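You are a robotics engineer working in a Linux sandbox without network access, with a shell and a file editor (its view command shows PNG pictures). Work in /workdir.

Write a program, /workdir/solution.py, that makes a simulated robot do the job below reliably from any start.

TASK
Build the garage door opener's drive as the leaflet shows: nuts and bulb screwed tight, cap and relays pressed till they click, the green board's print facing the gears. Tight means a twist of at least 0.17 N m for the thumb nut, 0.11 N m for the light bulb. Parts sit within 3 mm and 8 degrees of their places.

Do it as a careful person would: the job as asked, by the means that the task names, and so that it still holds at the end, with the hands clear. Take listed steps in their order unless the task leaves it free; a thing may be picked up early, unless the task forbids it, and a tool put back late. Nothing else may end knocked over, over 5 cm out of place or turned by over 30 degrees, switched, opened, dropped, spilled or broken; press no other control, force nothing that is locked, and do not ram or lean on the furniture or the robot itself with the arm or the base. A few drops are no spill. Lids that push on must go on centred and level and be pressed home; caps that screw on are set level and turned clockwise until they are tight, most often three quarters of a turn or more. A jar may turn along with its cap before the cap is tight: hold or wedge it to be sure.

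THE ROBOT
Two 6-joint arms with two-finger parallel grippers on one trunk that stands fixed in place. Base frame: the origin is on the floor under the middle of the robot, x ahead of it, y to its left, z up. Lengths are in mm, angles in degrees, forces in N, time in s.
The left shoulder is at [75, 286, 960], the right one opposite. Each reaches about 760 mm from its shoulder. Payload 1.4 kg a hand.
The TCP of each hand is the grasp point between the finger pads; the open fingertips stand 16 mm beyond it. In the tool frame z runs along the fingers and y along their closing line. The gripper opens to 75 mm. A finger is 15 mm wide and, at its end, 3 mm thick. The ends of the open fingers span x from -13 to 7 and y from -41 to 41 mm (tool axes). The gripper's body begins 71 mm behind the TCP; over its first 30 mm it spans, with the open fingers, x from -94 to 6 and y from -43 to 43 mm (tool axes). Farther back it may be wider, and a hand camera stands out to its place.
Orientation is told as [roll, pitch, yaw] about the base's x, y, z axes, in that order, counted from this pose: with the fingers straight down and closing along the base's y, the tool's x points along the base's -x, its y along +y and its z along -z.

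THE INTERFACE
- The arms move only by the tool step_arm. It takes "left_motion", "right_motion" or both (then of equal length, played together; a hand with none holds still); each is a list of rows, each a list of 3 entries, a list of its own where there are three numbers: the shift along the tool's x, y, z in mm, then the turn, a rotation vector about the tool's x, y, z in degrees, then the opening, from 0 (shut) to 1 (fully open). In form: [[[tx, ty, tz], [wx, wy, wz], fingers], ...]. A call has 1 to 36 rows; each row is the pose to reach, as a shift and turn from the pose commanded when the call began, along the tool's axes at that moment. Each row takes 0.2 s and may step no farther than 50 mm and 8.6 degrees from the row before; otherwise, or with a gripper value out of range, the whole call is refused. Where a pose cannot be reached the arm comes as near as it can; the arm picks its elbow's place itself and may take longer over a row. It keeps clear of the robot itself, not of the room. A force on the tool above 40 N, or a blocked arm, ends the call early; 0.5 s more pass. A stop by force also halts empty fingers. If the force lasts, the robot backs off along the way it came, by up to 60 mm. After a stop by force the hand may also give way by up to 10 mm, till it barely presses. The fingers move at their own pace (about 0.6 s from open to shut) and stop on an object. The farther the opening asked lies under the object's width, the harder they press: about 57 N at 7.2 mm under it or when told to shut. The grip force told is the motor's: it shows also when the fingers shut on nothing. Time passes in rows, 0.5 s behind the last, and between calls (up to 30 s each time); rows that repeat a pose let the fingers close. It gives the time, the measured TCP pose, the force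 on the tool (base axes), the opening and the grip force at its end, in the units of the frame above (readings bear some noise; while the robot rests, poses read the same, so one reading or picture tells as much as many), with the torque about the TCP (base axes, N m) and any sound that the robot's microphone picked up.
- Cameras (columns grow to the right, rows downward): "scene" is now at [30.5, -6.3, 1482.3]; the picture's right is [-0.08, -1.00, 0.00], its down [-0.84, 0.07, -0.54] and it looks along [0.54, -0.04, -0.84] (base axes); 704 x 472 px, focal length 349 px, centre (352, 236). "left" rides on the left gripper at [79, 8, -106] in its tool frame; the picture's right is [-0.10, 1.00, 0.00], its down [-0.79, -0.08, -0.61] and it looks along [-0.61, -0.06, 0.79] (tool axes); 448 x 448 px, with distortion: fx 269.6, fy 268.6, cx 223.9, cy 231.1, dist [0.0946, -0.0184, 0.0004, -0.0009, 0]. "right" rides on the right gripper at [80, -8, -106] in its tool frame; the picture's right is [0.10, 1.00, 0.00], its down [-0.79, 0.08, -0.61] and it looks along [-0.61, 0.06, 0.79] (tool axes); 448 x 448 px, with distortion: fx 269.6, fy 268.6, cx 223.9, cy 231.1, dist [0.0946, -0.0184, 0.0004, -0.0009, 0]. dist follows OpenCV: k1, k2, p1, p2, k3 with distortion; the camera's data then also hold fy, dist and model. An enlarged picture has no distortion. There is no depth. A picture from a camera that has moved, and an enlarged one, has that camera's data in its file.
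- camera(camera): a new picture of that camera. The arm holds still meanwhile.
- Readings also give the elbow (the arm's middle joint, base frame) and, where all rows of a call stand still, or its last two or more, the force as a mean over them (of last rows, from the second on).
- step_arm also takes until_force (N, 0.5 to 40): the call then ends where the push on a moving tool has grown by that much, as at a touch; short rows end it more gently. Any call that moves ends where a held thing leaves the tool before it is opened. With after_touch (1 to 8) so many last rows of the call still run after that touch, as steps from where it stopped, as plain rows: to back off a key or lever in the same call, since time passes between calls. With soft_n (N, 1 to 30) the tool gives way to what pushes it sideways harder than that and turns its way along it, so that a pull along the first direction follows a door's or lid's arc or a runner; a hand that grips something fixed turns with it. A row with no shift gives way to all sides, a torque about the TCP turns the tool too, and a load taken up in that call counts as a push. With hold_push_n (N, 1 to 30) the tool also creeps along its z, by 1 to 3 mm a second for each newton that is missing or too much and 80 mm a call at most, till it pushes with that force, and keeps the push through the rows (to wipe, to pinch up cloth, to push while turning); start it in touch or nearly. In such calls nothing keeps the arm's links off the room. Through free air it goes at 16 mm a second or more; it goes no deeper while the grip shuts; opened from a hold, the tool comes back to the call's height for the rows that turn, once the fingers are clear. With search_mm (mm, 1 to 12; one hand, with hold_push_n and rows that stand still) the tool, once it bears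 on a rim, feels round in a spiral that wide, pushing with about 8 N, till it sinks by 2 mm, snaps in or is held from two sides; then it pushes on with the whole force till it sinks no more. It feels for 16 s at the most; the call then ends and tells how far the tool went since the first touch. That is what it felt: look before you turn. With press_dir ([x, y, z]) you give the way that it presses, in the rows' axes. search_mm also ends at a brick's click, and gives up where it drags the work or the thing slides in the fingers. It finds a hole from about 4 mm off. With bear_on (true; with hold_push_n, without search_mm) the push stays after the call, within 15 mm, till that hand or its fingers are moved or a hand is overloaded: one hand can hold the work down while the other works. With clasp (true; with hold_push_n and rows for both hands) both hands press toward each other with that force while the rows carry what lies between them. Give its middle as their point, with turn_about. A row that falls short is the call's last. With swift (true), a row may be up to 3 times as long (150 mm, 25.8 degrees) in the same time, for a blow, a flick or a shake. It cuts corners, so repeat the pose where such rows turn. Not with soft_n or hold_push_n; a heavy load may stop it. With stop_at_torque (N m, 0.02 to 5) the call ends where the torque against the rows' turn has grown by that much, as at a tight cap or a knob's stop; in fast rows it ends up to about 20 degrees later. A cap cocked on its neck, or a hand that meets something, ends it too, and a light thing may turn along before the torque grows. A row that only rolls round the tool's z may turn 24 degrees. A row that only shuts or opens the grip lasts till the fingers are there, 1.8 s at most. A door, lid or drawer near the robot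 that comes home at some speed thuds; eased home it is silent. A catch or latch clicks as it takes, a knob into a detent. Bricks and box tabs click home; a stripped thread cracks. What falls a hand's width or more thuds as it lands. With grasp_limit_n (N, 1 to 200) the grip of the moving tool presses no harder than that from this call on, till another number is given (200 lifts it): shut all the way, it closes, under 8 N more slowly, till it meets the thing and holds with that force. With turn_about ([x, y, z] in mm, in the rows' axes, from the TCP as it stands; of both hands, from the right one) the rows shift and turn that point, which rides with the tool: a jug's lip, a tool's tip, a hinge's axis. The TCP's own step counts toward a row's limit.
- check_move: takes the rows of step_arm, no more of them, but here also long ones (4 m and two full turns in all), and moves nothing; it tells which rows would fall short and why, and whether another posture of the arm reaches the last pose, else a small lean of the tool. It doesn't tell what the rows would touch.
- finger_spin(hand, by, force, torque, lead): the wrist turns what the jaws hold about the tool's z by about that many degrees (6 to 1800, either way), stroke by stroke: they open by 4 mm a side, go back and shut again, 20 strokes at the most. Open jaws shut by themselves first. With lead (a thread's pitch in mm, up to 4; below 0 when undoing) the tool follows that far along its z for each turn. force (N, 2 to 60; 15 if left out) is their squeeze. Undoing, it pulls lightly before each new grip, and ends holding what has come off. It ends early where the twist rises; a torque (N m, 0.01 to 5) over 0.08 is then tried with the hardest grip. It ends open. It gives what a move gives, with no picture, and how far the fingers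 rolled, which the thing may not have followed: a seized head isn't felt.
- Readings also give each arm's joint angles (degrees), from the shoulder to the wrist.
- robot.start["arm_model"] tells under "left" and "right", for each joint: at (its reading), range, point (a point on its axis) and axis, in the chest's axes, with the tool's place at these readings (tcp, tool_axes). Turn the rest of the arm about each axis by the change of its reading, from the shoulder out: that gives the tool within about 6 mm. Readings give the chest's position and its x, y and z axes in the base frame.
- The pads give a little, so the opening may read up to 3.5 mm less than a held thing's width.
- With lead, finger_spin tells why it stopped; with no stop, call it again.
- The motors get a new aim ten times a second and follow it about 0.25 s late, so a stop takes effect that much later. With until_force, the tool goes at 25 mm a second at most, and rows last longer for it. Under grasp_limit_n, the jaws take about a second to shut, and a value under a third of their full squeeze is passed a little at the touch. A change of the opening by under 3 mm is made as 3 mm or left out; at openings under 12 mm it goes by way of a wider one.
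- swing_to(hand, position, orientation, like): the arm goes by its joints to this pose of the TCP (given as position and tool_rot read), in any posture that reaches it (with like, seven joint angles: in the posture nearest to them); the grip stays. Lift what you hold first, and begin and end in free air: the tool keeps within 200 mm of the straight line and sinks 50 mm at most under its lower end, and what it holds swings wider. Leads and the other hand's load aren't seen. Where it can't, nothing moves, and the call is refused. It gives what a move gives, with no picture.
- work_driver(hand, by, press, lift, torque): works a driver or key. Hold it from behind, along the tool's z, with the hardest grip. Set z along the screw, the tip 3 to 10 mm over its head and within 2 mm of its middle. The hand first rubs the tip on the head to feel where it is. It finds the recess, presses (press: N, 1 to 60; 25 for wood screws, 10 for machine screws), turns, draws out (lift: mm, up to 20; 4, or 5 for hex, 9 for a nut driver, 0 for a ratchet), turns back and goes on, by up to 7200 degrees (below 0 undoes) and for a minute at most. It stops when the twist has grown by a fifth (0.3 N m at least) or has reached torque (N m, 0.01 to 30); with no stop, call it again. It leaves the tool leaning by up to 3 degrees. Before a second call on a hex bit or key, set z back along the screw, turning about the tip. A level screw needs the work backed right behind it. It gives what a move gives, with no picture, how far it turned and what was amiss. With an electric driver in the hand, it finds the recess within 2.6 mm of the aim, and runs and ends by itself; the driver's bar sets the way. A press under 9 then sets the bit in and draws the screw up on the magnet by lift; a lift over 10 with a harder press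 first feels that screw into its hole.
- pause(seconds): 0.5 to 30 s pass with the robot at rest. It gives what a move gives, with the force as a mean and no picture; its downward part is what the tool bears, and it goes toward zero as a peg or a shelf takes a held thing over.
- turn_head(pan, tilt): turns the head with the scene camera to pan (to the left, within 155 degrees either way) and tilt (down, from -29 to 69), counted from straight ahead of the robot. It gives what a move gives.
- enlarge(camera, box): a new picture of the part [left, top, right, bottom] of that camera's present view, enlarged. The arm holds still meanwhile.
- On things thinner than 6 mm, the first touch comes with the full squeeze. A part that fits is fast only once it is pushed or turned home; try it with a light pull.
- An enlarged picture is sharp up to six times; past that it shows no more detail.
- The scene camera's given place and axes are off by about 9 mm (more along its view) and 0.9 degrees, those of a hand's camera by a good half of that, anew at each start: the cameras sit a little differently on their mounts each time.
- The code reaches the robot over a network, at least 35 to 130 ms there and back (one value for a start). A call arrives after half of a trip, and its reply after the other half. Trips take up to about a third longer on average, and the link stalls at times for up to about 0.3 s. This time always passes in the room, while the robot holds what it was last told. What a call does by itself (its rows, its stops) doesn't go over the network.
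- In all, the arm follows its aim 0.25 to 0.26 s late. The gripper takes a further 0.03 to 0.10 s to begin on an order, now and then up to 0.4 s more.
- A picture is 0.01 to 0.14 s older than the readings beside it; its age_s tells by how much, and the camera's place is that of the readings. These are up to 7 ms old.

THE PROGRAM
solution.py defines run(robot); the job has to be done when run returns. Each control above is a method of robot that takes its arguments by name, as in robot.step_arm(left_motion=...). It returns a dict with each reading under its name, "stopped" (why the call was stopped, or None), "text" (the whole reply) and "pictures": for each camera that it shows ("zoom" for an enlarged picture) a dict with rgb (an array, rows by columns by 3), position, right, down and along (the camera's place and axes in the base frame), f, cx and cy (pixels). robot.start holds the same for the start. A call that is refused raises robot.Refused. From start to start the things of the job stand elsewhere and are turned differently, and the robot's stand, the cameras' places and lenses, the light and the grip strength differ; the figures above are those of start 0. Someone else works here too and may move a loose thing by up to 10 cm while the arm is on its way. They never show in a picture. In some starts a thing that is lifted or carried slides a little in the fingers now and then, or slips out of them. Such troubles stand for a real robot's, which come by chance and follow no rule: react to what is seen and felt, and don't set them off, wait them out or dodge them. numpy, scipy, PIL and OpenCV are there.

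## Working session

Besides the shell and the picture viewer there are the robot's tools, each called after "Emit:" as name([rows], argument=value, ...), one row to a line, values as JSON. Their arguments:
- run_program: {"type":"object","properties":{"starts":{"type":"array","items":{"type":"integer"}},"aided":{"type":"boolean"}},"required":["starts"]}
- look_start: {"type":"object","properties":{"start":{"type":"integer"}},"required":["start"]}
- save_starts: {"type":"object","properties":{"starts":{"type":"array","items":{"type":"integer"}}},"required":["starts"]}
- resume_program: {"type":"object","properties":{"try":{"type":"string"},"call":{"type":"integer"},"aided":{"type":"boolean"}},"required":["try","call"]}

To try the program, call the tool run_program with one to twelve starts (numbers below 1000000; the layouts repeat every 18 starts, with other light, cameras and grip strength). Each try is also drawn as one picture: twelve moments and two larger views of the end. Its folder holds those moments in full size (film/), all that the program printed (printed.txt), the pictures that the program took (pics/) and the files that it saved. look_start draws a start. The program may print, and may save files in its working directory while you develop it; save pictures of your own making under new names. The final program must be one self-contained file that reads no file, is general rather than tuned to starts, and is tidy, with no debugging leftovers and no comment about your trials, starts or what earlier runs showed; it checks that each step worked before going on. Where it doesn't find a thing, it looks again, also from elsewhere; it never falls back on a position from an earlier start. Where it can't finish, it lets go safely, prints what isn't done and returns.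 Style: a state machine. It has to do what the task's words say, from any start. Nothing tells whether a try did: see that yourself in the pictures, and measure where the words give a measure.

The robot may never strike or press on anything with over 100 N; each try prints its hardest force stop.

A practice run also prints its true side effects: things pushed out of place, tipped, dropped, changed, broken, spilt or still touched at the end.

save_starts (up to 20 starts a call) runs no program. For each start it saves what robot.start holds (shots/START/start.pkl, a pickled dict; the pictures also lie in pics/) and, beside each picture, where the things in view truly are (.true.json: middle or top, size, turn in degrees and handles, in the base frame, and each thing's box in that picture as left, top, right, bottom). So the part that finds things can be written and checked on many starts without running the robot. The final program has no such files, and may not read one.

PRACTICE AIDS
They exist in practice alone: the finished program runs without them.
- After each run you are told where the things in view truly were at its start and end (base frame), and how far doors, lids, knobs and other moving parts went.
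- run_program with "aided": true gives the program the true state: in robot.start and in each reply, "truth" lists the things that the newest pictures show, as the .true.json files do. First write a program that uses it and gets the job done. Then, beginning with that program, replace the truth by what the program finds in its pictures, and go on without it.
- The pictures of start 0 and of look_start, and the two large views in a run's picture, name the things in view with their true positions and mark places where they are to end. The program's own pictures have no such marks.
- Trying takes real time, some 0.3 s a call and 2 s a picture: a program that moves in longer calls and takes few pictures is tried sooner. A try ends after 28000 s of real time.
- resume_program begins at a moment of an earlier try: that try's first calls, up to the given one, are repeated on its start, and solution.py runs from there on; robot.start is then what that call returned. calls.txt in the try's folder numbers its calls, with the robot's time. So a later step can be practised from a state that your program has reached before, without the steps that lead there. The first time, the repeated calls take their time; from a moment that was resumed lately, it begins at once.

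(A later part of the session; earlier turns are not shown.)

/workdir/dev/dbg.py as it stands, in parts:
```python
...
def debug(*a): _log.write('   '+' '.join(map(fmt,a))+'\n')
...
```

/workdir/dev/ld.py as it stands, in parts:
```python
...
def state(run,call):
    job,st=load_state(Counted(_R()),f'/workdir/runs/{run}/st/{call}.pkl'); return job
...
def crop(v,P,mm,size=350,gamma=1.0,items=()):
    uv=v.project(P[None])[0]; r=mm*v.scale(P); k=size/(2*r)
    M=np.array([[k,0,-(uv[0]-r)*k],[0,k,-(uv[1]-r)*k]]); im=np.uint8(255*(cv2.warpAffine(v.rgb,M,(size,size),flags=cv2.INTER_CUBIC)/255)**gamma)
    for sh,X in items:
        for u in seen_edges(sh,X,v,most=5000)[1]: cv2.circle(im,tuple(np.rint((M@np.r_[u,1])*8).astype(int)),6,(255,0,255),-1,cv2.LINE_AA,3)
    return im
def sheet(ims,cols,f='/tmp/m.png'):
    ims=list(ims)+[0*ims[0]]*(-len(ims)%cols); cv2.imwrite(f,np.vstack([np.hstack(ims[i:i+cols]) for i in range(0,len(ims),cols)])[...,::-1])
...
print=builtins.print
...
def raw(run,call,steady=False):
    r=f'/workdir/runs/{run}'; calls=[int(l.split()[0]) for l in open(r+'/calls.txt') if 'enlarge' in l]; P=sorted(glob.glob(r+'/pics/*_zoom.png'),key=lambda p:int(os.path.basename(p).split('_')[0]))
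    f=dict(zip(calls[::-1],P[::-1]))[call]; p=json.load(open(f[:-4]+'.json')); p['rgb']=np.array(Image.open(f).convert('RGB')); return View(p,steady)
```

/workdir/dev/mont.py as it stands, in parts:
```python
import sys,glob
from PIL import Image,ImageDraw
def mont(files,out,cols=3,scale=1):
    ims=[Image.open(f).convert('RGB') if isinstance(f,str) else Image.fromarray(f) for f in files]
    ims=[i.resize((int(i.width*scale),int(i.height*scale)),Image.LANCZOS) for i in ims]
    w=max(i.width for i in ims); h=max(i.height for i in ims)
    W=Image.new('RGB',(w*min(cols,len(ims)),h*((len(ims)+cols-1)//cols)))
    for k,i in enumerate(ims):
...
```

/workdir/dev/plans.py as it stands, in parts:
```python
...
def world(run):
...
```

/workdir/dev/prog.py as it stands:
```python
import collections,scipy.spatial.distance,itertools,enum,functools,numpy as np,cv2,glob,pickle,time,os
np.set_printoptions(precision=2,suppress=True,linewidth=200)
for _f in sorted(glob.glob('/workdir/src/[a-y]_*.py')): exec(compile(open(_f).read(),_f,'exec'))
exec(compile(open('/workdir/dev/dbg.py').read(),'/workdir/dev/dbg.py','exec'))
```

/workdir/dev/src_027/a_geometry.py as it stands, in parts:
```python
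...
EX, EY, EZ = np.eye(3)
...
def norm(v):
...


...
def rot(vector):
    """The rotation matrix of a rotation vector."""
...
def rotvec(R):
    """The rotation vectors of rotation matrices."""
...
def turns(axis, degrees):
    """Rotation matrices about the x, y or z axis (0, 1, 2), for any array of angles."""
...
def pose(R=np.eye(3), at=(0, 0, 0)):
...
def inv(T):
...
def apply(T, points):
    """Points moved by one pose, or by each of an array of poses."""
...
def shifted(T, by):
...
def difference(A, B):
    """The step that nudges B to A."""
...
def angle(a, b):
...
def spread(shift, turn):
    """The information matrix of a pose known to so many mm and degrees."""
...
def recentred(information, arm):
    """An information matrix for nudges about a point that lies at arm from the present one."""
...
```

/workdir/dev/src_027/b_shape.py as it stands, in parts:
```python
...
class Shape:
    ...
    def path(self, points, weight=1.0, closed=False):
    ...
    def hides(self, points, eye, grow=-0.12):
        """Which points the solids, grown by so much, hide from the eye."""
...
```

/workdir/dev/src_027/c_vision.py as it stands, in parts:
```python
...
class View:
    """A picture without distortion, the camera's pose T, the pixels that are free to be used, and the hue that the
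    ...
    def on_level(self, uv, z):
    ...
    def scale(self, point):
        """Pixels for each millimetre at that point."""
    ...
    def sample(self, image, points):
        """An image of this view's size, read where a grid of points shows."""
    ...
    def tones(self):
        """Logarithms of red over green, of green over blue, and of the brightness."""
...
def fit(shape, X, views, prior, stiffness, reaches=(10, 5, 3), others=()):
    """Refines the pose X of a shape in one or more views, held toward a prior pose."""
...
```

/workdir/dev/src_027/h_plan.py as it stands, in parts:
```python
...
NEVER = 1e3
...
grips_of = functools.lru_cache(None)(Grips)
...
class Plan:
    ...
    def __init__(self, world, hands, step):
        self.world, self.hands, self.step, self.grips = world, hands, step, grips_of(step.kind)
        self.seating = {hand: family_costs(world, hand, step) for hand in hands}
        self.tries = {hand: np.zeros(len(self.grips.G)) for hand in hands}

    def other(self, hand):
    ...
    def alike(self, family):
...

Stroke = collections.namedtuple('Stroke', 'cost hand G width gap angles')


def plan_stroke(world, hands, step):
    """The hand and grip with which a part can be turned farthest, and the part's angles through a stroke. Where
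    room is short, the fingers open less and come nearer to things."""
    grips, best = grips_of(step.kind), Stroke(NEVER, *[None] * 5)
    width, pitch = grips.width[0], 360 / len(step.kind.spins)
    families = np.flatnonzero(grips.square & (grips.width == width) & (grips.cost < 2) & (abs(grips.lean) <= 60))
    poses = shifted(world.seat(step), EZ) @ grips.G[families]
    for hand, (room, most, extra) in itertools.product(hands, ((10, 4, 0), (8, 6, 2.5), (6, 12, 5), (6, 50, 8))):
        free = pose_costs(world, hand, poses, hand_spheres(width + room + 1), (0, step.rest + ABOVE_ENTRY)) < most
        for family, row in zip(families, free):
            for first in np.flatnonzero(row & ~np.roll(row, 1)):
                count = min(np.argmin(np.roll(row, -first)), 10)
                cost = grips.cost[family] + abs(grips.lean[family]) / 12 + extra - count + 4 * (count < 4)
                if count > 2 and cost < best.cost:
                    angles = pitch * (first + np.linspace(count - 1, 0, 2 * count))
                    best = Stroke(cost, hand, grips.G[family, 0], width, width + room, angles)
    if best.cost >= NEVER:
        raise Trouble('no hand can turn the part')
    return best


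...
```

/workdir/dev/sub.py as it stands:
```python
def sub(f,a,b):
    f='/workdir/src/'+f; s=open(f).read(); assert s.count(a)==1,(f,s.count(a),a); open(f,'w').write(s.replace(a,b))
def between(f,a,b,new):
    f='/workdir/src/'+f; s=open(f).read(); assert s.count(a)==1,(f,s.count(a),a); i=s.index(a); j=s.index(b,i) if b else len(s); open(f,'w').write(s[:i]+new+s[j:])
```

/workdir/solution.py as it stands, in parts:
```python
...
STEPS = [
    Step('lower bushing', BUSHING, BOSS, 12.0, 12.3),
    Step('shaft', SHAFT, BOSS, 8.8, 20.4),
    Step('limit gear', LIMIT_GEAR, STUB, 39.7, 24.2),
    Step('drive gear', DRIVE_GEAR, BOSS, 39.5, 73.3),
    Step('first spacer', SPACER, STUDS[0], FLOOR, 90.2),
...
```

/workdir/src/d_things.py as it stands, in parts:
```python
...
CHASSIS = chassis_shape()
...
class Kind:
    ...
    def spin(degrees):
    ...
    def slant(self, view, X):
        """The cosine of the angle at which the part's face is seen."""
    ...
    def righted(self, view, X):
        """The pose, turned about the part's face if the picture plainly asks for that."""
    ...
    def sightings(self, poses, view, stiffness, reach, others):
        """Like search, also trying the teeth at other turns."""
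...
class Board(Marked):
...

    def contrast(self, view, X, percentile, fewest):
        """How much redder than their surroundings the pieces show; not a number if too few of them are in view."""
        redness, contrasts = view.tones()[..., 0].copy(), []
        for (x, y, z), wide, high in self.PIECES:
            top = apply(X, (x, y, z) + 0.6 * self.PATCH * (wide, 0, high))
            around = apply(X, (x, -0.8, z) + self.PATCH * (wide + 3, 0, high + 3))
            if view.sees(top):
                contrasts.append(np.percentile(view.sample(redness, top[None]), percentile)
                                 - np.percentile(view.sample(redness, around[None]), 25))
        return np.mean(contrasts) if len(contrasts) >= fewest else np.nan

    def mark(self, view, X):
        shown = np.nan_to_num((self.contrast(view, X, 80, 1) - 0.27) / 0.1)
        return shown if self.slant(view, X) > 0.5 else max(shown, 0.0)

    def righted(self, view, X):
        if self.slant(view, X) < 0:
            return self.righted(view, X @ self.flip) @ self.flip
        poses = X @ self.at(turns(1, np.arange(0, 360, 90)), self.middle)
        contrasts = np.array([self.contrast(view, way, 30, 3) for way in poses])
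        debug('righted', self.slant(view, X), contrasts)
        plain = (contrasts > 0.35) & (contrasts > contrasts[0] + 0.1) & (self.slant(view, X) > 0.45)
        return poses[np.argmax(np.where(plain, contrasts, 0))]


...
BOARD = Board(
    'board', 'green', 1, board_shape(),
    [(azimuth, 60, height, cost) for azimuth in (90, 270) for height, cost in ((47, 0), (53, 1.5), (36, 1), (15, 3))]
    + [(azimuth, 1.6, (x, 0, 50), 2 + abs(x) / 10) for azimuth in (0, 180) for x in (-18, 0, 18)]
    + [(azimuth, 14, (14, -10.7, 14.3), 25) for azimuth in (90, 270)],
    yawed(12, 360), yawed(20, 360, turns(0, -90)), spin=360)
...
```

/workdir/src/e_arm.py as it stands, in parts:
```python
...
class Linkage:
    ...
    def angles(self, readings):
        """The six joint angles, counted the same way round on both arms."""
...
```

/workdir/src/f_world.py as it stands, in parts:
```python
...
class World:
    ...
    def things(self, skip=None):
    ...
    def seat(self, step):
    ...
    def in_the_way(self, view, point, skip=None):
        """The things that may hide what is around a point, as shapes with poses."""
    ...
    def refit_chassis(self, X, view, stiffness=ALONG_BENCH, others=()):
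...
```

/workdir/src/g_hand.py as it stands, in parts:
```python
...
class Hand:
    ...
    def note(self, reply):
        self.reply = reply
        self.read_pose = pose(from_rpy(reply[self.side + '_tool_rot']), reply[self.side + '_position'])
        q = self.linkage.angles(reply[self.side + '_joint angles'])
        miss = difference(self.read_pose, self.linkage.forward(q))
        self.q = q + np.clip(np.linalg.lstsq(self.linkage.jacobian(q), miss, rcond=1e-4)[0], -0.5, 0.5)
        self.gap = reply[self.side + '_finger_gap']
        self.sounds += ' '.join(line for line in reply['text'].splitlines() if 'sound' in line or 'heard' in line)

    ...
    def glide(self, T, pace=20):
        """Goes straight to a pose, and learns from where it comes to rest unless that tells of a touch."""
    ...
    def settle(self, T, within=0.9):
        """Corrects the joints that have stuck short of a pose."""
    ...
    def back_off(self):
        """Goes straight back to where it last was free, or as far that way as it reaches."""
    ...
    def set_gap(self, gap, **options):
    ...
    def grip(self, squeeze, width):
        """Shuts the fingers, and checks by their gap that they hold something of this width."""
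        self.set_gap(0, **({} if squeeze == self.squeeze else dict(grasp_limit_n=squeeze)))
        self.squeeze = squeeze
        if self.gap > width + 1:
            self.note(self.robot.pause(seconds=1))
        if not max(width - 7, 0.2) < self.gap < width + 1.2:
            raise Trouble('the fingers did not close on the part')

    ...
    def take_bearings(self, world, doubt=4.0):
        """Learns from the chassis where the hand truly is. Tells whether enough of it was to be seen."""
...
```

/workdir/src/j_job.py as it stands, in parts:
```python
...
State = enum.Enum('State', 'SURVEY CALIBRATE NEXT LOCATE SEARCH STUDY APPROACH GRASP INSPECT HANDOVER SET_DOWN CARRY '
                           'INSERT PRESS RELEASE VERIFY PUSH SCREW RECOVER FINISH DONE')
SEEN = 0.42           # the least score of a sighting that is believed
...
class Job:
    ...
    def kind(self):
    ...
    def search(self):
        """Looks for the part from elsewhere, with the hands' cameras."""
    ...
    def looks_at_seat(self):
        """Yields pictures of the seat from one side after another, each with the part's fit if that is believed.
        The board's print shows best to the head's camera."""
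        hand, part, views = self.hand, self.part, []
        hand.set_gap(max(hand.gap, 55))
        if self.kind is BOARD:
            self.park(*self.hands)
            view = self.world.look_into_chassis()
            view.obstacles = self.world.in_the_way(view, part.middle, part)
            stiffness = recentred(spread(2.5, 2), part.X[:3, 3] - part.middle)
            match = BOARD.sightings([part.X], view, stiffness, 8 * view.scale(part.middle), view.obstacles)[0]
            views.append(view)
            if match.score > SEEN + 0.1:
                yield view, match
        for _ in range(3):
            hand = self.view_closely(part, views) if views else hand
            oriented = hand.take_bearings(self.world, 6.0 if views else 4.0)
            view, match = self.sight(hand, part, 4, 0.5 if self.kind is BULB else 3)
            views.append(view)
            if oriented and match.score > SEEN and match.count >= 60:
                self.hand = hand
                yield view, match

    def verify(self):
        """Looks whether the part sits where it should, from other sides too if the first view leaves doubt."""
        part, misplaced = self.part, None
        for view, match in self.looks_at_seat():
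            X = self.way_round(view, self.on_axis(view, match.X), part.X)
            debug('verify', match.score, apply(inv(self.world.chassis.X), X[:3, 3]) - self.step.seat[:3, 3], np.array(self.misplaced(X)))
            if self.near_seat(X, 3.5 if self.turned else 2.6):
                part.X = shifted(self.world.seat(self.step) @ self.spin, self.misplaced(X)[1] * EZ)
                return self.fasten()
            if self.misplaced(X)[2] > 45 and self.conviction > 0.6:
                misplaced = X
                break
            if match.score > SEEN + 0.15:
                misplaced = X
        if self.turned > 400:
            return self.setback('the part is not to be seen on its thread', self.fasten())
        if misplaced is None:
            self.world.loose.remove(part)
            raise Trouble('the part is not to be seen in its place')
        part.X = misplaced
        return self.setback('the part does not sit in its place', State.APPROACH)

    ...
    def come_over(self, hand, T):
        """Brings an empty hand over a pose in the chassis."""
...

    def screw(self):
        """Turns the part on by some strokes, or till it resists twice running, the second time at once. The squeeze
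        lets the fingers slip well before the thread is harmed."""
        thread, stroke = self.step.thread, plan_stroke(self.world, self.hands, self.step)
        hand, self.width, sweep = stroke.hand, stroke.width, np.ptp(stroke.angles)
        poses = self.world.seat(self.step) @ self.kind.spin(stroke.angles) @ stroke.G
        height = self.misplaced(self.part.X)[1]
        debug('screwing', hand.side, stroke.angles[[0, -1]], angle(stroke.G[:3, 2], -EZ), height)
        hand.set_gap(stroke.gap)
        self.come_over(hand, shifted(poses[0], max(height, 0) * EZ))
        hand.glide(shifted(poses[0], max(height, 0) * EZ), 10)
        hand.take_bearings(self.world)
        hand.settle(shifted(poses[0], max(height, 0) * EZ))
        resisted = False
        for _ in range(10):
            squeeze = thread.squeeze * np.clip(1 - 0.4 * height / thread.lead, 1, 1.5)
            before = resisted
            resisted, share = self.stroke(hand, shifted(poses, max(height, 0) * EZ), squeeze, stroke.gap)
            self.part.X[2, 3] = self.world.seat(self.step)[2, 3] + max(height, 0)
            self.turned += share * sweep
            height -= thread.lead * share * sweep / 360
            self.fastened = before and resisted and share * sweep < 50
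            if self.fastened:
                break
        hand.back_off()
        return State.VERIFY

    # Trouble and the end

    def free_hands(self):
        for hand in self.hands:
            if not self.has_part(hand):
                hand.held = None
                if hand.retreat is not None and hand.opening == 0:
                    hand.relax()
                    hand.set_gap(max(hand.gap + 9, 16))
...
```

```bash
cd /workdir/dev; export OMP_NUM_THREADS=1; python - <<'E'
from sub import *
sub('j_job.py','''            if self.misplaced(X)[2] > 45 and self.conviction > 0.6:
                misplaced = X
                break
            if match.score > SEEN + 0.15:
                misplaced = X
''','''            if self.misplaced(X)[2] > 45:
                part.X = misplaced = X
            elif match.score > SEEN + 0.15:
                misplaced = X
''')
sub('j_job.py','''            stiffness = recentred(spread(2.5, 2), part.X[:3, 3] - part.middle)
            match = BOARD.sightings([part.X], view, stiffness, 8 * view.scale(part.middle), view.obstacles)[0]
''','''            part.X = BOARD.righted(view, part.X)
            stiffness = recentred(spread(2.5, 2), part.X[:3, 3] - part.middle)
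            match = BOARD.sightings([part.X], view, stiffness, 8 * view.scale(part.middle), view.obstacles)[0]
''')
# strokes
s=open('/workdir/src/h_plan.py').read()
sub('h_plan.py',"'cost hand G width gap angles'","'cost hand family G width gap angles'")
sub('h_plan.py','def plan_stroke(world, hands, step):','def plan_stroke(world, hands, step, fumbles):')
sub('h_plan.py','''    room is short, the fingers open less and come nearer to things."""
    grips, best = grips_of(step.kind), Stroke(NEVER, *[None] * 5)''','''    room is short, the fingers open less and come nearer to things. Fumbles are counted by hand and family."""
    grips, best = grips_of(step.kind), Stroke(NEVER, *[None] * 6)''')
sub('h_plan.py','''                if count > 2 and cost < best.cost:''','''                cost += 3 * fumbles[hand][family]
                if count > 2 and cost < best.cost:''')
sub('h_plan.py','Stroke(cost, hand, grips.G[family, 0]','Stroke(cost, hand, family, grips.G[family, 0]')
sub('h_plan.py','''        self.tries = {hand: np.zeros(len(self.grips.G)) for hand in hands}
''','''        self.tries, self.fumbles = ({hand: np.zeros(len(self.grips.G)) for hand in hands} for _ in range(2))
''')
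between('j_job.py','    def screw(self):','    # Trouble and the end','''    def screw(self):
        """Turns the part on by some strokes, or till it is tight: it resists twice running, the second time at once, or
        on every stroke when it is well down. The squeeze lets the fingers slip before the thread is harmed."""
        thread, stroke = self.step.thread, plan_stroke(self.world, self.hands, self.step, self.plan.fumbles)
        hand, self.width, sweep = stroke.hand, stroke.width, np.ptp(stroke.angles)
        poses = self.world.seat(self.step) @ self.kind.spin(stroke.angles) @ stroke.G
        height, resisted = self.misplaced(self.part.X)[1], 0
        debug('screwing', hand.side, stroke.angles[[0, -1]], angle(stroke.G[:3, 2], -EZ), height)
        self.plan.fumbles[hand] += self.plan.alike(stroke.family)       # taken back if the strokes go well
        hand.set_gap(stroke.gap)
        self.come_over(hand, shifted(poses[0], max(height, 0) * EZ))
        hand.glide(shifted(poses[0], max(height, 0) * EZ), 10)
        hand.take_bearings(self.world)
        hand.settle(shifted(poses[0], max(height, 0) * EZ))
        for _ in range(10):
            squeeze = thread.squeeze * np.clip(1 - 0.4 * height / thread.lead, 1, 1.5)
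            stopped, share = self.stroke(hand, shifted(poses, max(height, 0) * EZ), squeeze, stroke.gap)
            self.part.X[2, 3] = self.world.seat(self.step)[2, 3] + max(height, 0)
            self.turned += share * sweep
            height -= thread.lead * share * sweep / 360
            resisted = resisted + 1 if stopped else 0
            self.fastened = resisted > 1 and share * sweep < 50 or resisted > 3 and height < -thread.lead / 2
            if self.fastened:
                break
        hand.back_off()
        self.plan.fumbles[hand] -= self.plan.alike(stroke.family) * (self.fastened or height > -thread.lead)
        return State.VERIFY

''')
E
cat > /tmp/c.py <<'E'
from ld import *
import re
np.set_printoptions(precision=2,suppress=True,linewidth=200)
T=BOARD.at(turns(1,np.arange(0,360,90)),BOARD.middle)
ims=[]
for f in sorted(glob.glob('/workdir/runs/026_*/log.txt')):
    r=f.split('/')[3]; L=open(f).read(); calls=[int(l.split()[0]) for l in open(f.replace('log','calls')) if 'enlarge' in l]
    job=state(r,int(re.search(r'CARRY board t=\d+ call=(\d+)',L)[1])); w=job.world; out=[r]
    c=int(re.search(rf'LOCATE capacitor t=\d+ call=(\d+)',L)[1]); c=[k for k in calls if k>c][2]
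    v=raw(r,c,True); v.T=w.correction@v.T
    ch=w.refit_chassis(w.chassis.X,v); v.T=w.chassis.X@inv(ch)@v.T
    X=w.seat(job.step); mid=apply(X,BOARD.middle); v.obstacles=w.in_the_way(v,mid)
    print(r,round(BOARD.slant(v,X),2),np.array([BOARD.contrast(v,X@t,30,3) for t in T]),[round(float(norm(difference(BOARD.righted(v,X@t),X)[3:]))) for t in T])
    placed=w.placed; chs=w.chassis.X; step=job.step
r='027_start73'
P=sorted(glob.glob(f'/workdir/runs/{r}/pics/*_zoom.json'),key=lambda p:int(os.path.basename(p).split('_')[0]))
P=[p for p in P if json.load(open(p))['position'][2]>1400]
n=0
for f in P[::-1]:
    p=json.load(open(f)); p['rgb']=np.array(Image.open(f[:-5]+'.png').convert('RGB')); v=View(p,True)
    at=v.on_level(np.array(v.free.shape[::-1])/2,780)-40*EZ
    if abs(at[1])>130 or v.scale(at)<1.5: continue
    m=search(CHASSIS,[pose(R,at) for R in turns(2,np.arange(-130,-50,5))],v,spread(25,(2,2,6)),40*v.scale(at))[0]
    m=fit(CHASSIS,m.X,[v],m.X,spread(15,3),(5,3,3))
    X=m.X@step.seat; v.obstacles=[(t.shape,m.X@inv(chs)@t.X) for t in placed.values()]+[(CHASSIS,m.X)]
    Y=BOARD.righted(v,X); mid=apply(X,BOARD.middle); k=BOARD.sightings([Y],v,recentred(spread(2.5,2),Y[:3,3]-mid),8*v.scale(mid),v.obstacles)[0]
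    print(os.path.basename(f),round(m.score,2),np.array([BOARD.contrast(v,X@t,30,3) for t in T]),norm(difference(Y,X)[3:]).round(),round(k.score,2)); ims.append(crop(v,mid,55,260,.8,[(BOARD.shape,k.X)])); n+=1
    if n>3: break
sheet(ims,4)
E
PYTHONPATH=$PYTHONPATH:. python /tmp/c.py
```

```text
026_start65 0.63 [ nan  nan 0.33 0.14] [0, 90, 0, 90]
026_start67 0.62 [0.79 0.06 0.31 0.13] [0, 0, 0, 0]
026_start69 0.63 [ nan  nan 0.48 0.1 ] [0, 90, 0, 0]
026_start70 0.55 [0.49 0.06 0.21 0.08] [0, 0, 0, 0]
026_start71 0.59 [0.82 0.1  0.42 0.14] [0, 0, 0, 0]
026_start72 0.57 [0.45 0.05 0.18 0.13] [0, 0, 0, 0]
026_start77 0.62 [ nan  nan 0.34 0.13] [0, 90, 0, 90]
026_start78 0.64 [nan nan nan 0.1] [0, 90, 0, 90]
026_start79 0.59 [0.7  0.04 0.28 0.11] [0, 0, 0, 0]
026_start82 0.6 [0.84 0.1  0.43 0.15] [0, 0, 0, 0]
026_start84 0.6 [0.6  0.03 0.39 0.14] [0, 0, 0, 0]
026_start86 0.62 [0.78 0.1  0.41 0.16] [0, 0, 0, 0]
1318_zoom.json 0.51 [0.05 0.3  0.4  0.26] 0.0 0.69
1314_zoom.json 0.51 [0.04 0.29 0.39 0.28] 0.0 0.69
1276_zoom.json 0.53 [0.03 0.3  0.39 0.28] 0.0 0.68
1203_zoom.json 0.54 [0.04 0.29 0.41 0.28] 0.0 0.68
```

View /tmp/m.png

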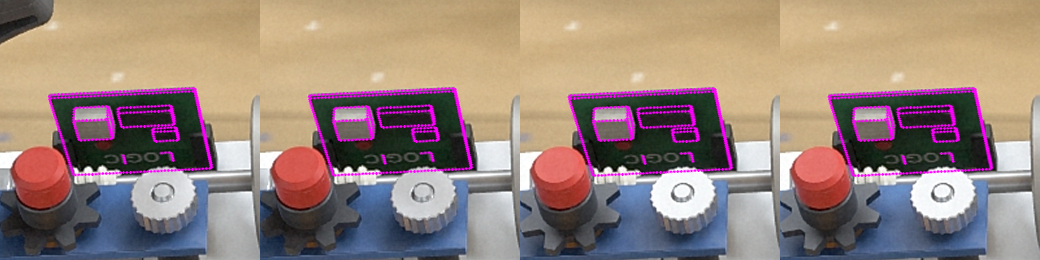

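```bash
cd /workdir/dev; grep -n -A12 "^def rotvec" ../src/a_geometry.py; grep -n -A6 "^def difference" ../src/a_geometry.py; cat > /tmp/d.py <<'E'
from ld import *
for a in (170,179,179.9,179.99,179.9999,180): print(a,rotvec(pose(rot(a*EY))),rotvec(pose(rot(a*EY)@rot(0.01*EX))))
E
PYTHONPATH=$PYTHONPATH:. python /tmp/d.py
```

```text
28:def rotvec(R):
29-    """The rotation vectors of rotation matrices."""
30-    skew = (R[..., [2, 0, 1], [1, 2, 0]] - R[..., [1, 2, 0], [2, 0, 1]]) / 2
31-    cosine = (R[..., 0, 0] + R[..., 1, 1] + R[..., 2, 2] - 1) / 2
32-    return unit(skew) * np.arctan2(norm(skew), cosine)[..., None] / DEG
33-
34-
35-def turns(axis, degrees):
36-    """Rotation matrices about the x, y or z axis (0, 1, 2), for any array of angles."""
37-    degrees = np.asarray(degrees, float)
38-    R = np.zeros(degrees.shape + (3, 3))
39-    a, b = (axis + 1) % 3, (axis + 2) % 3
40-    R[..., axis, axis] = 1
79:def difference(A, B):
80-    """The step that nudges B to A."""
81-    return np.concatenate([A[..., :3, 3] - B[..., :3, 3], rotvec(A @ inv(B))], -1)
82-
83-
84-def angle(a, b):
85-    return np.arccos(np.clip(unit(a) @ unit(b), -1, 1)) / DEG
170 [  0. 170.   0.] [  0.   170.    -0.01]
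179 [  0. 179.   0.] [  0.   179.    -0.02]
179.9 [  0.  179.9   0. ] [  0.   179.9   -0.02]
179.99 [  0.   179.99   0.  ] [  0.   179.99  -0.02]
179.9999 [  0. 180.   0.] [  0.   180.    -0.02]
180 [0. 0. 0.] [ 0.  0. -0.]
```

```bash
cd /workdir/dev; export OMP_NUM_THREADS=1; cat > /tmp/c.py <<'E'
from ld import *
import re,warnings; warnings.simplefilter('ignore')
np.set_printoptions(precision=2,suppress=True,linewidth=200)
T=BOARD.at(turns(1,np.arange(0,360,90)),BOARD.middle)
def lv(v,X):
    red=v.tones()[...,0].copy(); out=[]
    for (x,y,z),w,h in BOARD.PIECES:
        top=apply(X,(x,y,z)+.6*BOARD.PATCH*(w,0,h)); around=apply(X,(x,-.8,z)+BOARD.PATCH*(w+3,0,h+3))
        hid=np.any([s.hides(apply(inv(Y),top),apply(inv(Y),v.T[:3,3]),1.5) for s,Y in v.obstacles],0)
        out.append((1-hid.mean(),np.percentile(v.sample(red,top[None]),30)-np.percentile(v.sample(red,around[None]),25)))
    return np.array(out).T
for r in ('026_start65','026_start69','026_start77','026_start78','026_start71'):
    f=f'/workdir/runs/{r}/log.txt'; L=open(f).read(); calls=[int(l.split()[0]) for l in open(f.replace('log','calls')) if 'enlarge' in l]
    job=state(r,int(re.search(r'CARRY board t=\d+ call=(\d+)',L)[1])); w=job.world; out=[r]
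    c=int(re.search(rf'LOCATE capacitor t=\d+ call=(\d+)',L)[1]); c=[k for k in calls if k>c][2]
    v=raw(r,c,True); v.T=w.correction@v.T
    ch=w.refit_chassis(w.chassis.X,v); v.T=w.chassis.X@inv(ch)@v.T
    X=w.seat(job.step); mid=apply(X,BOARD.middle); v.obstacles=w.in_the_way(v,mid)
    print(r,*lv(v,X),'|',*lv(v,X@T[2]))
rows=pickle.load(open('/tmp/board2.pkl','rb'))
for fewest in (2,3):
    wrong=found=n=0
    for r in rows:
        if r[3]<.45: continue
        C=np.where(np.isfinite(r[4][...,0]).sum(1)>=fewest,np.nanmean(r[4][...,0],1),np.nan); front=np.nanmean(r[4][0,:,1])>.3
        pick=lambda c:np.argmax(np.where((c>.35)&(c>c[0]+.1),c,0))
        if pick(C)!=0: wrong+=1; print('wrong',r[:4],C)
        if front: n+=1; found+=pick(np.roll(C,2))==2
    print(fewest,'wrong',wrong,'found',found,'of',n)
E
PYTHONPATH=$PYTHONPATH:. python /tmp/c.py
```

```text
026_start65 [0.65 0.34 0.88 1.   1.  ] [0.16 0.15 0.58 1.35 0.29] | [1.   1.   1.   0.81 0.66] [ 0.06  0.04  0.9   0.49 -0.01]
026_start69 [0.87 0.12 0.2  1.   1.  ] [0.21 0.11 1.27 1.36 0.37] | [1.  1.  1.  0.  0.5] [0.06 0.02 1.36 1.28 0.01]
026_start77 [0.93 0.06 0.36 1.   1.  ] [0.2  0.79 0.62 1.33 0.34] | [1.   1.   1.   0.   0.46] [ 0.04  0.02  0.97  1.19 -0.03]
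026_start78 [0.8  0.04 0.   1.   1.  ] [0.17 0.78 1.28 1.38 0.35] | [0.92 1.   1.   0.   0.38] [0.05 0.02 1.34 1.26 0.01]
026_start71 [0.81 0.91 1.   1.   1.  ] [0.17 0.29 0.61 1.46 0.4 ] | [1.   1.   1.   1.   0.99] [ 0.04 -0.01  1.33  0.32  0.02]
2 wrong 0 found 90 of 109
3 wrong 0 found 87 of 109
```

```bash
cd /workdir/dev; export OMP_NUM_THREADS=1; python - <<'E'
from sub import *
sub('d_things.py','def contrast(self, view, X, percentile, fewest):','def contrast(self, view, X, percentile):')
sub('d_things.py','if len(contrasts) >= fewest else','if len(contrasts) > 1 else')
sub('d_things.py','self.contrast(view, X, 80, 1)','self.contrast(view, X, 80)')
sub('d_things.py','self.contrast(view, way, 30, 3)','self.contrast(view, way, 30)')
sub('d_things.py','(contrasts > 0.35)','(contrasts > 0.28)')
E
cat > /tmp/c.py <<'E'
from ld import *
import re,warnings; warnings.simplefilter('ignore')
rows=pickle.load(open('/tmp/board2.pkl','rb'))
wrong=found=n=0
for r in rows:
    if r[3]<.45: continue
    C=np.where(np.isfinite(r[4][...,0]).sum(1)>=2,np.nanmean(r[4][...,0],1),np.nan); front=np.nanmean(r[4][0,:,1])>.3
    pick=lambda c:np.argmax(np.where((c>.28)&(c>c[0]+.1),c,0))
    if pick(C)!=0: wrong+=1; print('wrong',r[:4],C)
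    if front: n+=1; found+=pick(np.roll(C,2))==2
    if np.nanmax(C[1:])>C[0]-.05 and np.nanmax(C)>.2: print('near',r[:4],C)
print('wrong',wrong,'found',found,'of',n)
E
PYTHONPATH=$PYTHONPATH:. python /tmp/c.py; cat ../runs/027_start88/printed.txt ../runs/027_start73/printed.txt; for s in 74 75 76 80 85 90 99 100; do echo $s; cat ../runs/027_start$s/printed.txt; done
```

```text
near ('023_start81', 154, 'INSPECT', np.float64(0.4997104896712673)) [0.39 0.4  0.16 0.38]
wrong 0 found 91 of 109
shaft: the part has been put down to be taken anew
board: the part does not sit in its place
board: the left arm cannot reach that far
board: the left arm cannot reach that far
board: the left arm cannot reach that far
board: the part is not where it seemed to be
board: the left arm cannot reach that far
board: the part is no longer where it was
board: the fingers did not close on the part
board: the part is no longer where it was
board: the fingers did not close on the part
board: the part does not sit in its place
not done: board, capacitor, first relay, second relay, bulb
board: the fingers did not close on the part
board: the other hand does not see the part
board: the fingers did not close on the part
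board: the part has been put down to be taken anew
board: the part is not where it seemed to be
the drive is built
74
second thumb nut: the part is not where it seemed to be
the drive is built
75
lower bushing: the left arm was stopped: stopped in row 7 (left hand): the held thing left the tool; the commanded pose is now the measured one
first relay: the other hand does not see the part
first relay: the other hand does not see the part
first relay: the other hand does not see the part
first relay: the part has been put down to be taken anew
bulb: the right arm was stopped: stopped in row 7 (right hand): the held thing left the tool; the commanded pose is now the measured one
the drive is built
76
first thumb nut: the left arm was stopped: stopped in row 6 (left hand): the held thing left the tool; the commanded pose is now the measured one
the drive is built
80
first relay: the part is no longer where it was
the drive is built
85
second relay: the part is no longer where it was
the drive is built
90
the drive is built
99
the drive is built
100
the drive is built
```

```bash
cd /workdir/dev; export OMP_NUM_THREADS=1; python - <<'E'
from sub import *
sub('g_hand.py','''        """Shuts the fingers, and checks by their gap that they hold something of this width."""''','''        """Shuts the fingers, and checks by their gap that they hold something of this width. Something thin sinks
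        into the pads, so that only a picture tells whether it is there."""''')
sub('g_hand.py','max(width - 7, 0.2) < self.gap','width - 7 < self.gap')
E
cat > opts.py <<'E'
def OPTS(s):
    only=(lambda st: STEPS.index(st)<10) if s==96 else (lambda st: st.name=='board')
    return dict(only=only,limit=3000,troubles=10)
E
cp stub.py ../solution.py; python -c "
from prog import *
print(len(STEPS))"; rm -f log.txt
```

```text
17
```

Emit:
run_program(starts=[96,73,88,104])

```text
start 96: the program ran to its end; ended at 1232 s after 708 calls; force stops 0; side effects: none; picture: runs/028_start96/film.png
truly, at the start (base frame, mm): opener chassis middle [542.0, -19.0, 788.0], turned -84.0 degrees; flanged bushing middle [438.0, 165.0, 760.0], turned -94.0 degrees; flanged bushing middle [482.0, 326.0, 760.0], turned -48.0 degrees; drive shaft middle [614.0, 337.0, 804.0], turned -90.0 degrees; drive gear middle [530.0, 199.0, 766.0], turned -90.0 degrees; limit gear middle [417.0, 360.0, 763.0], turned 108.0 degrees; long spacer middle [614.0, 265.0, 787.0], turned -90.0 degrees; long spacer middle [614.0, 193.0, 787.0], turned -90.0 degrees; bearing plate middle [530.0, 305.0, 763.0], turned -90.0 degrees; chain sprocket middle [429.0, -401.0, 760.0], turned -168.0 degrees; start capacitor middle [710.0, -260.0, 757.0], turned -85.0 degrees; logic board middle [616.0, -296.0, 780.0], turned -85.0 degrees; thumb nut middle [432.0, -190.0, 750.0], turned 74.0 degrees; thumb nut middle [544.0, -234.0, 759.0], turned 56.0 degrees; shaft cap middle [486.0, -229.0, 759.0], turned -74.0 degrees; motor relay middle [427.0, -253.0, 762.0], turned 148.0 degrees
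truly, at the end (base frame, mm): opener chassis middle [542.0, -19.0, 788.0], turned -84.0 degrees; flanged bushing middle [533.0, 25.0, 761.0], turned -104.0 degrees; flanged bushing middle [532.0, 25.0, 818.0], turned -104.0 degrees; drive shaft middle [532.0, 25.0, 801.0], turned -144.0 degrees; drive gear middle [533.0, 25.0, 794.0], turned -66.0 degrees; limit gear middle [486.0, 21.0, 791.0], turned 103.0 degrees; long spacer middle [537.0, -18.0, 782.0], turned -40.0 degrees; long spacer middle [529.0, 69.0, 782.0], turned -101.0 degrees; bearing plate middle [532.0, 25.0, 819.0], turned 95.0 degrees; chain sprocket middle [429.0, -401.0, 760.0], turned -168.0 degrees; start capacitor middle [710.0, -260.0, 757.0], turned -85.0 degrees; logic board middle [616.0, -296.0, 780.0], turned -85.0 degrees; thumb nut middle [528.0, 69.0, 829.0], turned -23.0 degrees; thumb nut middle [537.0, -18.0, 829.0], turned 78.0 degrees; shaft cap middle [486.0, -229.0, 759.0], turned -74.0 degrees; motor relay middle [427.0, -253.0, 762.0], turned 150.0 degrees
failed: [] troubles: 1

start 73: the program ran to its end; ended at 176 s after 110 calls; force stops 0; side effects: none; picture: runs/028_start73/film.png
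truly, at the start (base frame, mm): opener chassis middle [485.0, 141.0, 788.0], turned -86.0 degrees; flanged bushing middle [424.0, 328.0, 760.0], turned -88.0 degrees; flanged bushing middle [349.0, 367.0, 748.0], turned -70.0 degrees; drive shaft middle [587.0, 478.0, 804.0], turned -88.0 degrees; drive gear middle [508.0, 337.0, 766.0], turned -88.0 degrees; limit gear middle [398.0, 518.0, 759.0], turned 0.0 degrees; long spacer middle [589.0, 406.0, 787.0], turned -88.0 degrees; long spacer middle [592.0, 334.0, 787.0], turned -88.0 degrees; bearing plate middle [504.0, 443.0, 763.0], turned -88.0 degrees; chain sprocket middle [376.0, -199.0, 760.0], turned -67.0 degrees; start capacitor middle [543.0, -3.0, 765.0], turned -32.0 degrees; logic board middle [560.0, -155.0, 780.0], turned -90.0 degrees; thumb nut middle [607.0, -273.0, 750.0], turned -169.0 degrees; thumb nut middle [389.0, -122.0, 759.0], turned 94.0 degrees; shaft cap middle [488.0, -196.0, 759.0], turned 71.0 degrees; motor relay middle [441.0, -141.0, 762.0], turned -146.0 degrees
truly, at the end (base frame, mm): opener chassis middle [485.0, 141.0, 788.0], turned -86.0 degrees; flanged bushing middle [424.0, 328.0, 760.0], turned -88.0 degrees; flanged bushing middle [349.0, 367.0, 748.0], turned -70.0 degrees; drive shaft middle [587.0, 478.0, 804.0], turned -88.0 degrees; drive gear middle [508.0, 337.0, 766.0], turned -88.0 degrees; limit gear middle [398.0, 518.0, 759.0], turned 0.0 degrees; long spacer middle [589.0, 406.0, 787.0], turned -88.0 degrees; long spacer middle [592.0, 334.0, 787.0], turned -88.0 degrees; bearing plate middle [504.0, 443.0, 763.0], turned -88.0 degrees; chain sprocket middle [376.0, -199.0, 760.0], turned -67.0 degrees; start capacitor middle [543.0, -3.0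, 765.0], turned -32.0 degrees; logic board middle [551.0, 171.0, 775.0], turned -85.0 degrees; thumb nut middle [607.0, -273.0, 750.0], turned -169.0 degrees; thumb nut middle [389.0, -122.0, 759.0], turned 94.0 degrees; shaft cap middle [488.0, -196.0, 759.0], turned 71.0 degrees; motor relay middle [441.0, -141.0, 762.0], turned -148.0 degrees
failed: [] troubles: 0

start 88: the program ran to its end; ended at 285 s after 174 calls; force stops 0; side effects: none; picture: runs/028_start88/film.png
truly, at the start (base frame, mm): opener chassis middle [503.0, -22.0, 788.0], turned -121.0 degrees; flanged bushing middle [374.0, 195.0, 760.0], turned 5.0 degrees; flanged bushing middle [513.0, 413.0, 748.0], turned -3.0 degrees; drive shaft middle [564.0, 337.0, 804.0], turned -90.0 degrees; drive gear middle [448.0, 191.0, 766.0], turned 97.0 degrees; limit gear middle [418.0, 384.0, 759.0], turned -153.0 degrees; long spacer middle [564.0, 265.0, 787.0], turned -90.0 degrees; long spacer middle [564.0, 193.0, 787.0], turned -90.0 degrees; bearing plate middle [480.0, 305.0, 763.0], turned -90.0 degrees; chain sprocket middle [419.0, -400.0, 760.0], turned 30.0 degrees; start capacitor middle [620.0, -332.0, 775.0], turned -4.0 degrees; logic board middle [560.0, -305.0, 780.0], turned -90.0 degrees; thumb nut middle [401.0, -273.0, 759.0], turned 176.0 degrees; thumb nut middle [414.0, -323.0, 759.0], turned -141.0 degrees; shaft cap middle [519.0, -201.0, 759.0], turned 100.0 degrees; motor relay middle [484.0, -357.0, 762.0], turned -102.0 degrees
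truly, at the end (base frame, mm): opener chassis middle [503.0, -22.0, 788.0], turned -121.0 degrees; flanged bushing middle [374.0, 195.0, 760.0], turned 5.0 degrees; flanged bushing middle [513.0, 413.0, 748.0], turned -3.0 degrees; drive shaft middle [564.0, 337.0, 804.0], turned -90.0 degrees; drive gear middle [448.0, 191.0, 766.0], turned 97.0 degrees; limit gear middle [418.0, 384.0, 759.0], turned -153.0 degrees; long spacer middle [564.0, 265.0, 787.0], turned -90.0 degrees; long spacer middle [564.0, 193.0, 787.0], turned -90.0 degrees; bearing plate middle [480.0, 305.0, 763.0], turned -90.0 degrees; chain sprocket middle [419.0, -400.0, 760.0], turned 30.0 degrees; start capacitor middle [620.0, -332.0, 775.0], turned -4.0 degrees; logic board middle [574.0, -35.0, 775.0], turned -121.0 degrees; thumb nut middle [401.0, -273.0, 759.0], turned 176.0 degrees; thumb nut middle [414.0, -323.0, 759.0], turned -141.0 degrees; shaft cap middle [519.0, -201.0, 759.0], turned 100.0 degrees; motor relay middle [484.0, -357.0, 762.0], turned -112.0 degrees
failed: [] troubles: 0

start 104: the program ran to its end; ended at 247 s after 159 calls; force stops 0; side effects: none; picture: runs/028_start104/film.png
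truly, at the start (base frame, mm): opener chassis middle [525.0, 59.0, 788.0], turned -87.0 degrees; flanged bushing middle [414.0, 295.0, 760.0], turned 131.0 degrees; flanged bushing middle [427.0, 410.0, 760.0], turned 168.0 degrees; drive shaft middle [613.0, 436.0, 804.0], turned -92.0 degrees; drive gear middle [502.0, 299.0, 766.0], turned 73.0 degrees; limit gear middle [469.0, 501.0, 751.0], turned 129.0 degrees; long spacer middle [611.0, 364.0, 787.0], turned -92.0 degrees; long spacer middle [609.0, 292.0, 787.0], turned -92.0 degrees; bearing plate middle [529.0, 406.0, 763.0], turned -92.0 degrees; chain sprocket middle [417.0, -262.0, 760.0], turned 93.0 degrees; start capacitor middle [700.0, -214.0, 758.0], turned 88.0 degrees; logic board middle [610.0, -205.0, 780.0], turned -90.0 degrees; thumb nut middle [533.0, -293.0, 759.0], turned -151.0 degrees; thumb nut middle [458.0, -326.0, 750.0], turned 165.0 degrees; shaft cap middle [500.0, -102.0, 759.0], turned 19.0 degrees; motor relay middle [565.0, -187.0, 762.0], turned -97.0 degrees
truly, at the end (base frame, mm): opener chassis middle [525.0, 59.0, 788.0], turned -87.0 degrees; flanged bushing middle [414.0, 295.0, 760.0], turned 131.0 degrees; flanged bushing middle [427.0, 410.0, 760.0], turned 168.0 degrees; drive shaft middle [613.0, 436.0, 804.0], turned -92.0 degrees; drive gear middle [502.0, 299.0, 766.0], turned 73.0 degrees; limit gear middle [469.0, 501.0, 751.0], turned 129.0 degrees; long spacer middle [611.0, 364.0, 787.0], turned -92.0 degrees; long spacer middle [609.0, 292.0, 787.0], turned -92.0 degrees; bearing plate middle [529.0, 406.0, 763.0], turned -92.0 degrees; chain sprocket middle [417.0, -262.0, 760.0], turned 93.0 degrees; start capacitor middle [700.0, -214.0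, 758.0], turned 88.0 degrees; logic board middle [592.0, 88.0, 775.0], turned -88.0 degrees; thumb nut middle [533.0, -293.0, 759.0], turned -151.0 degrees; thumb nut middle [458.0, -326.0, 750.0], turned 165.0 degrees; shaft cap middle [500.0, -102.0, 759.0], turned 19.0 degrees; motor relay middle [565.0, -187.0, 762.0], turned -110.0 degrees
failed: [] troubles: 0
```

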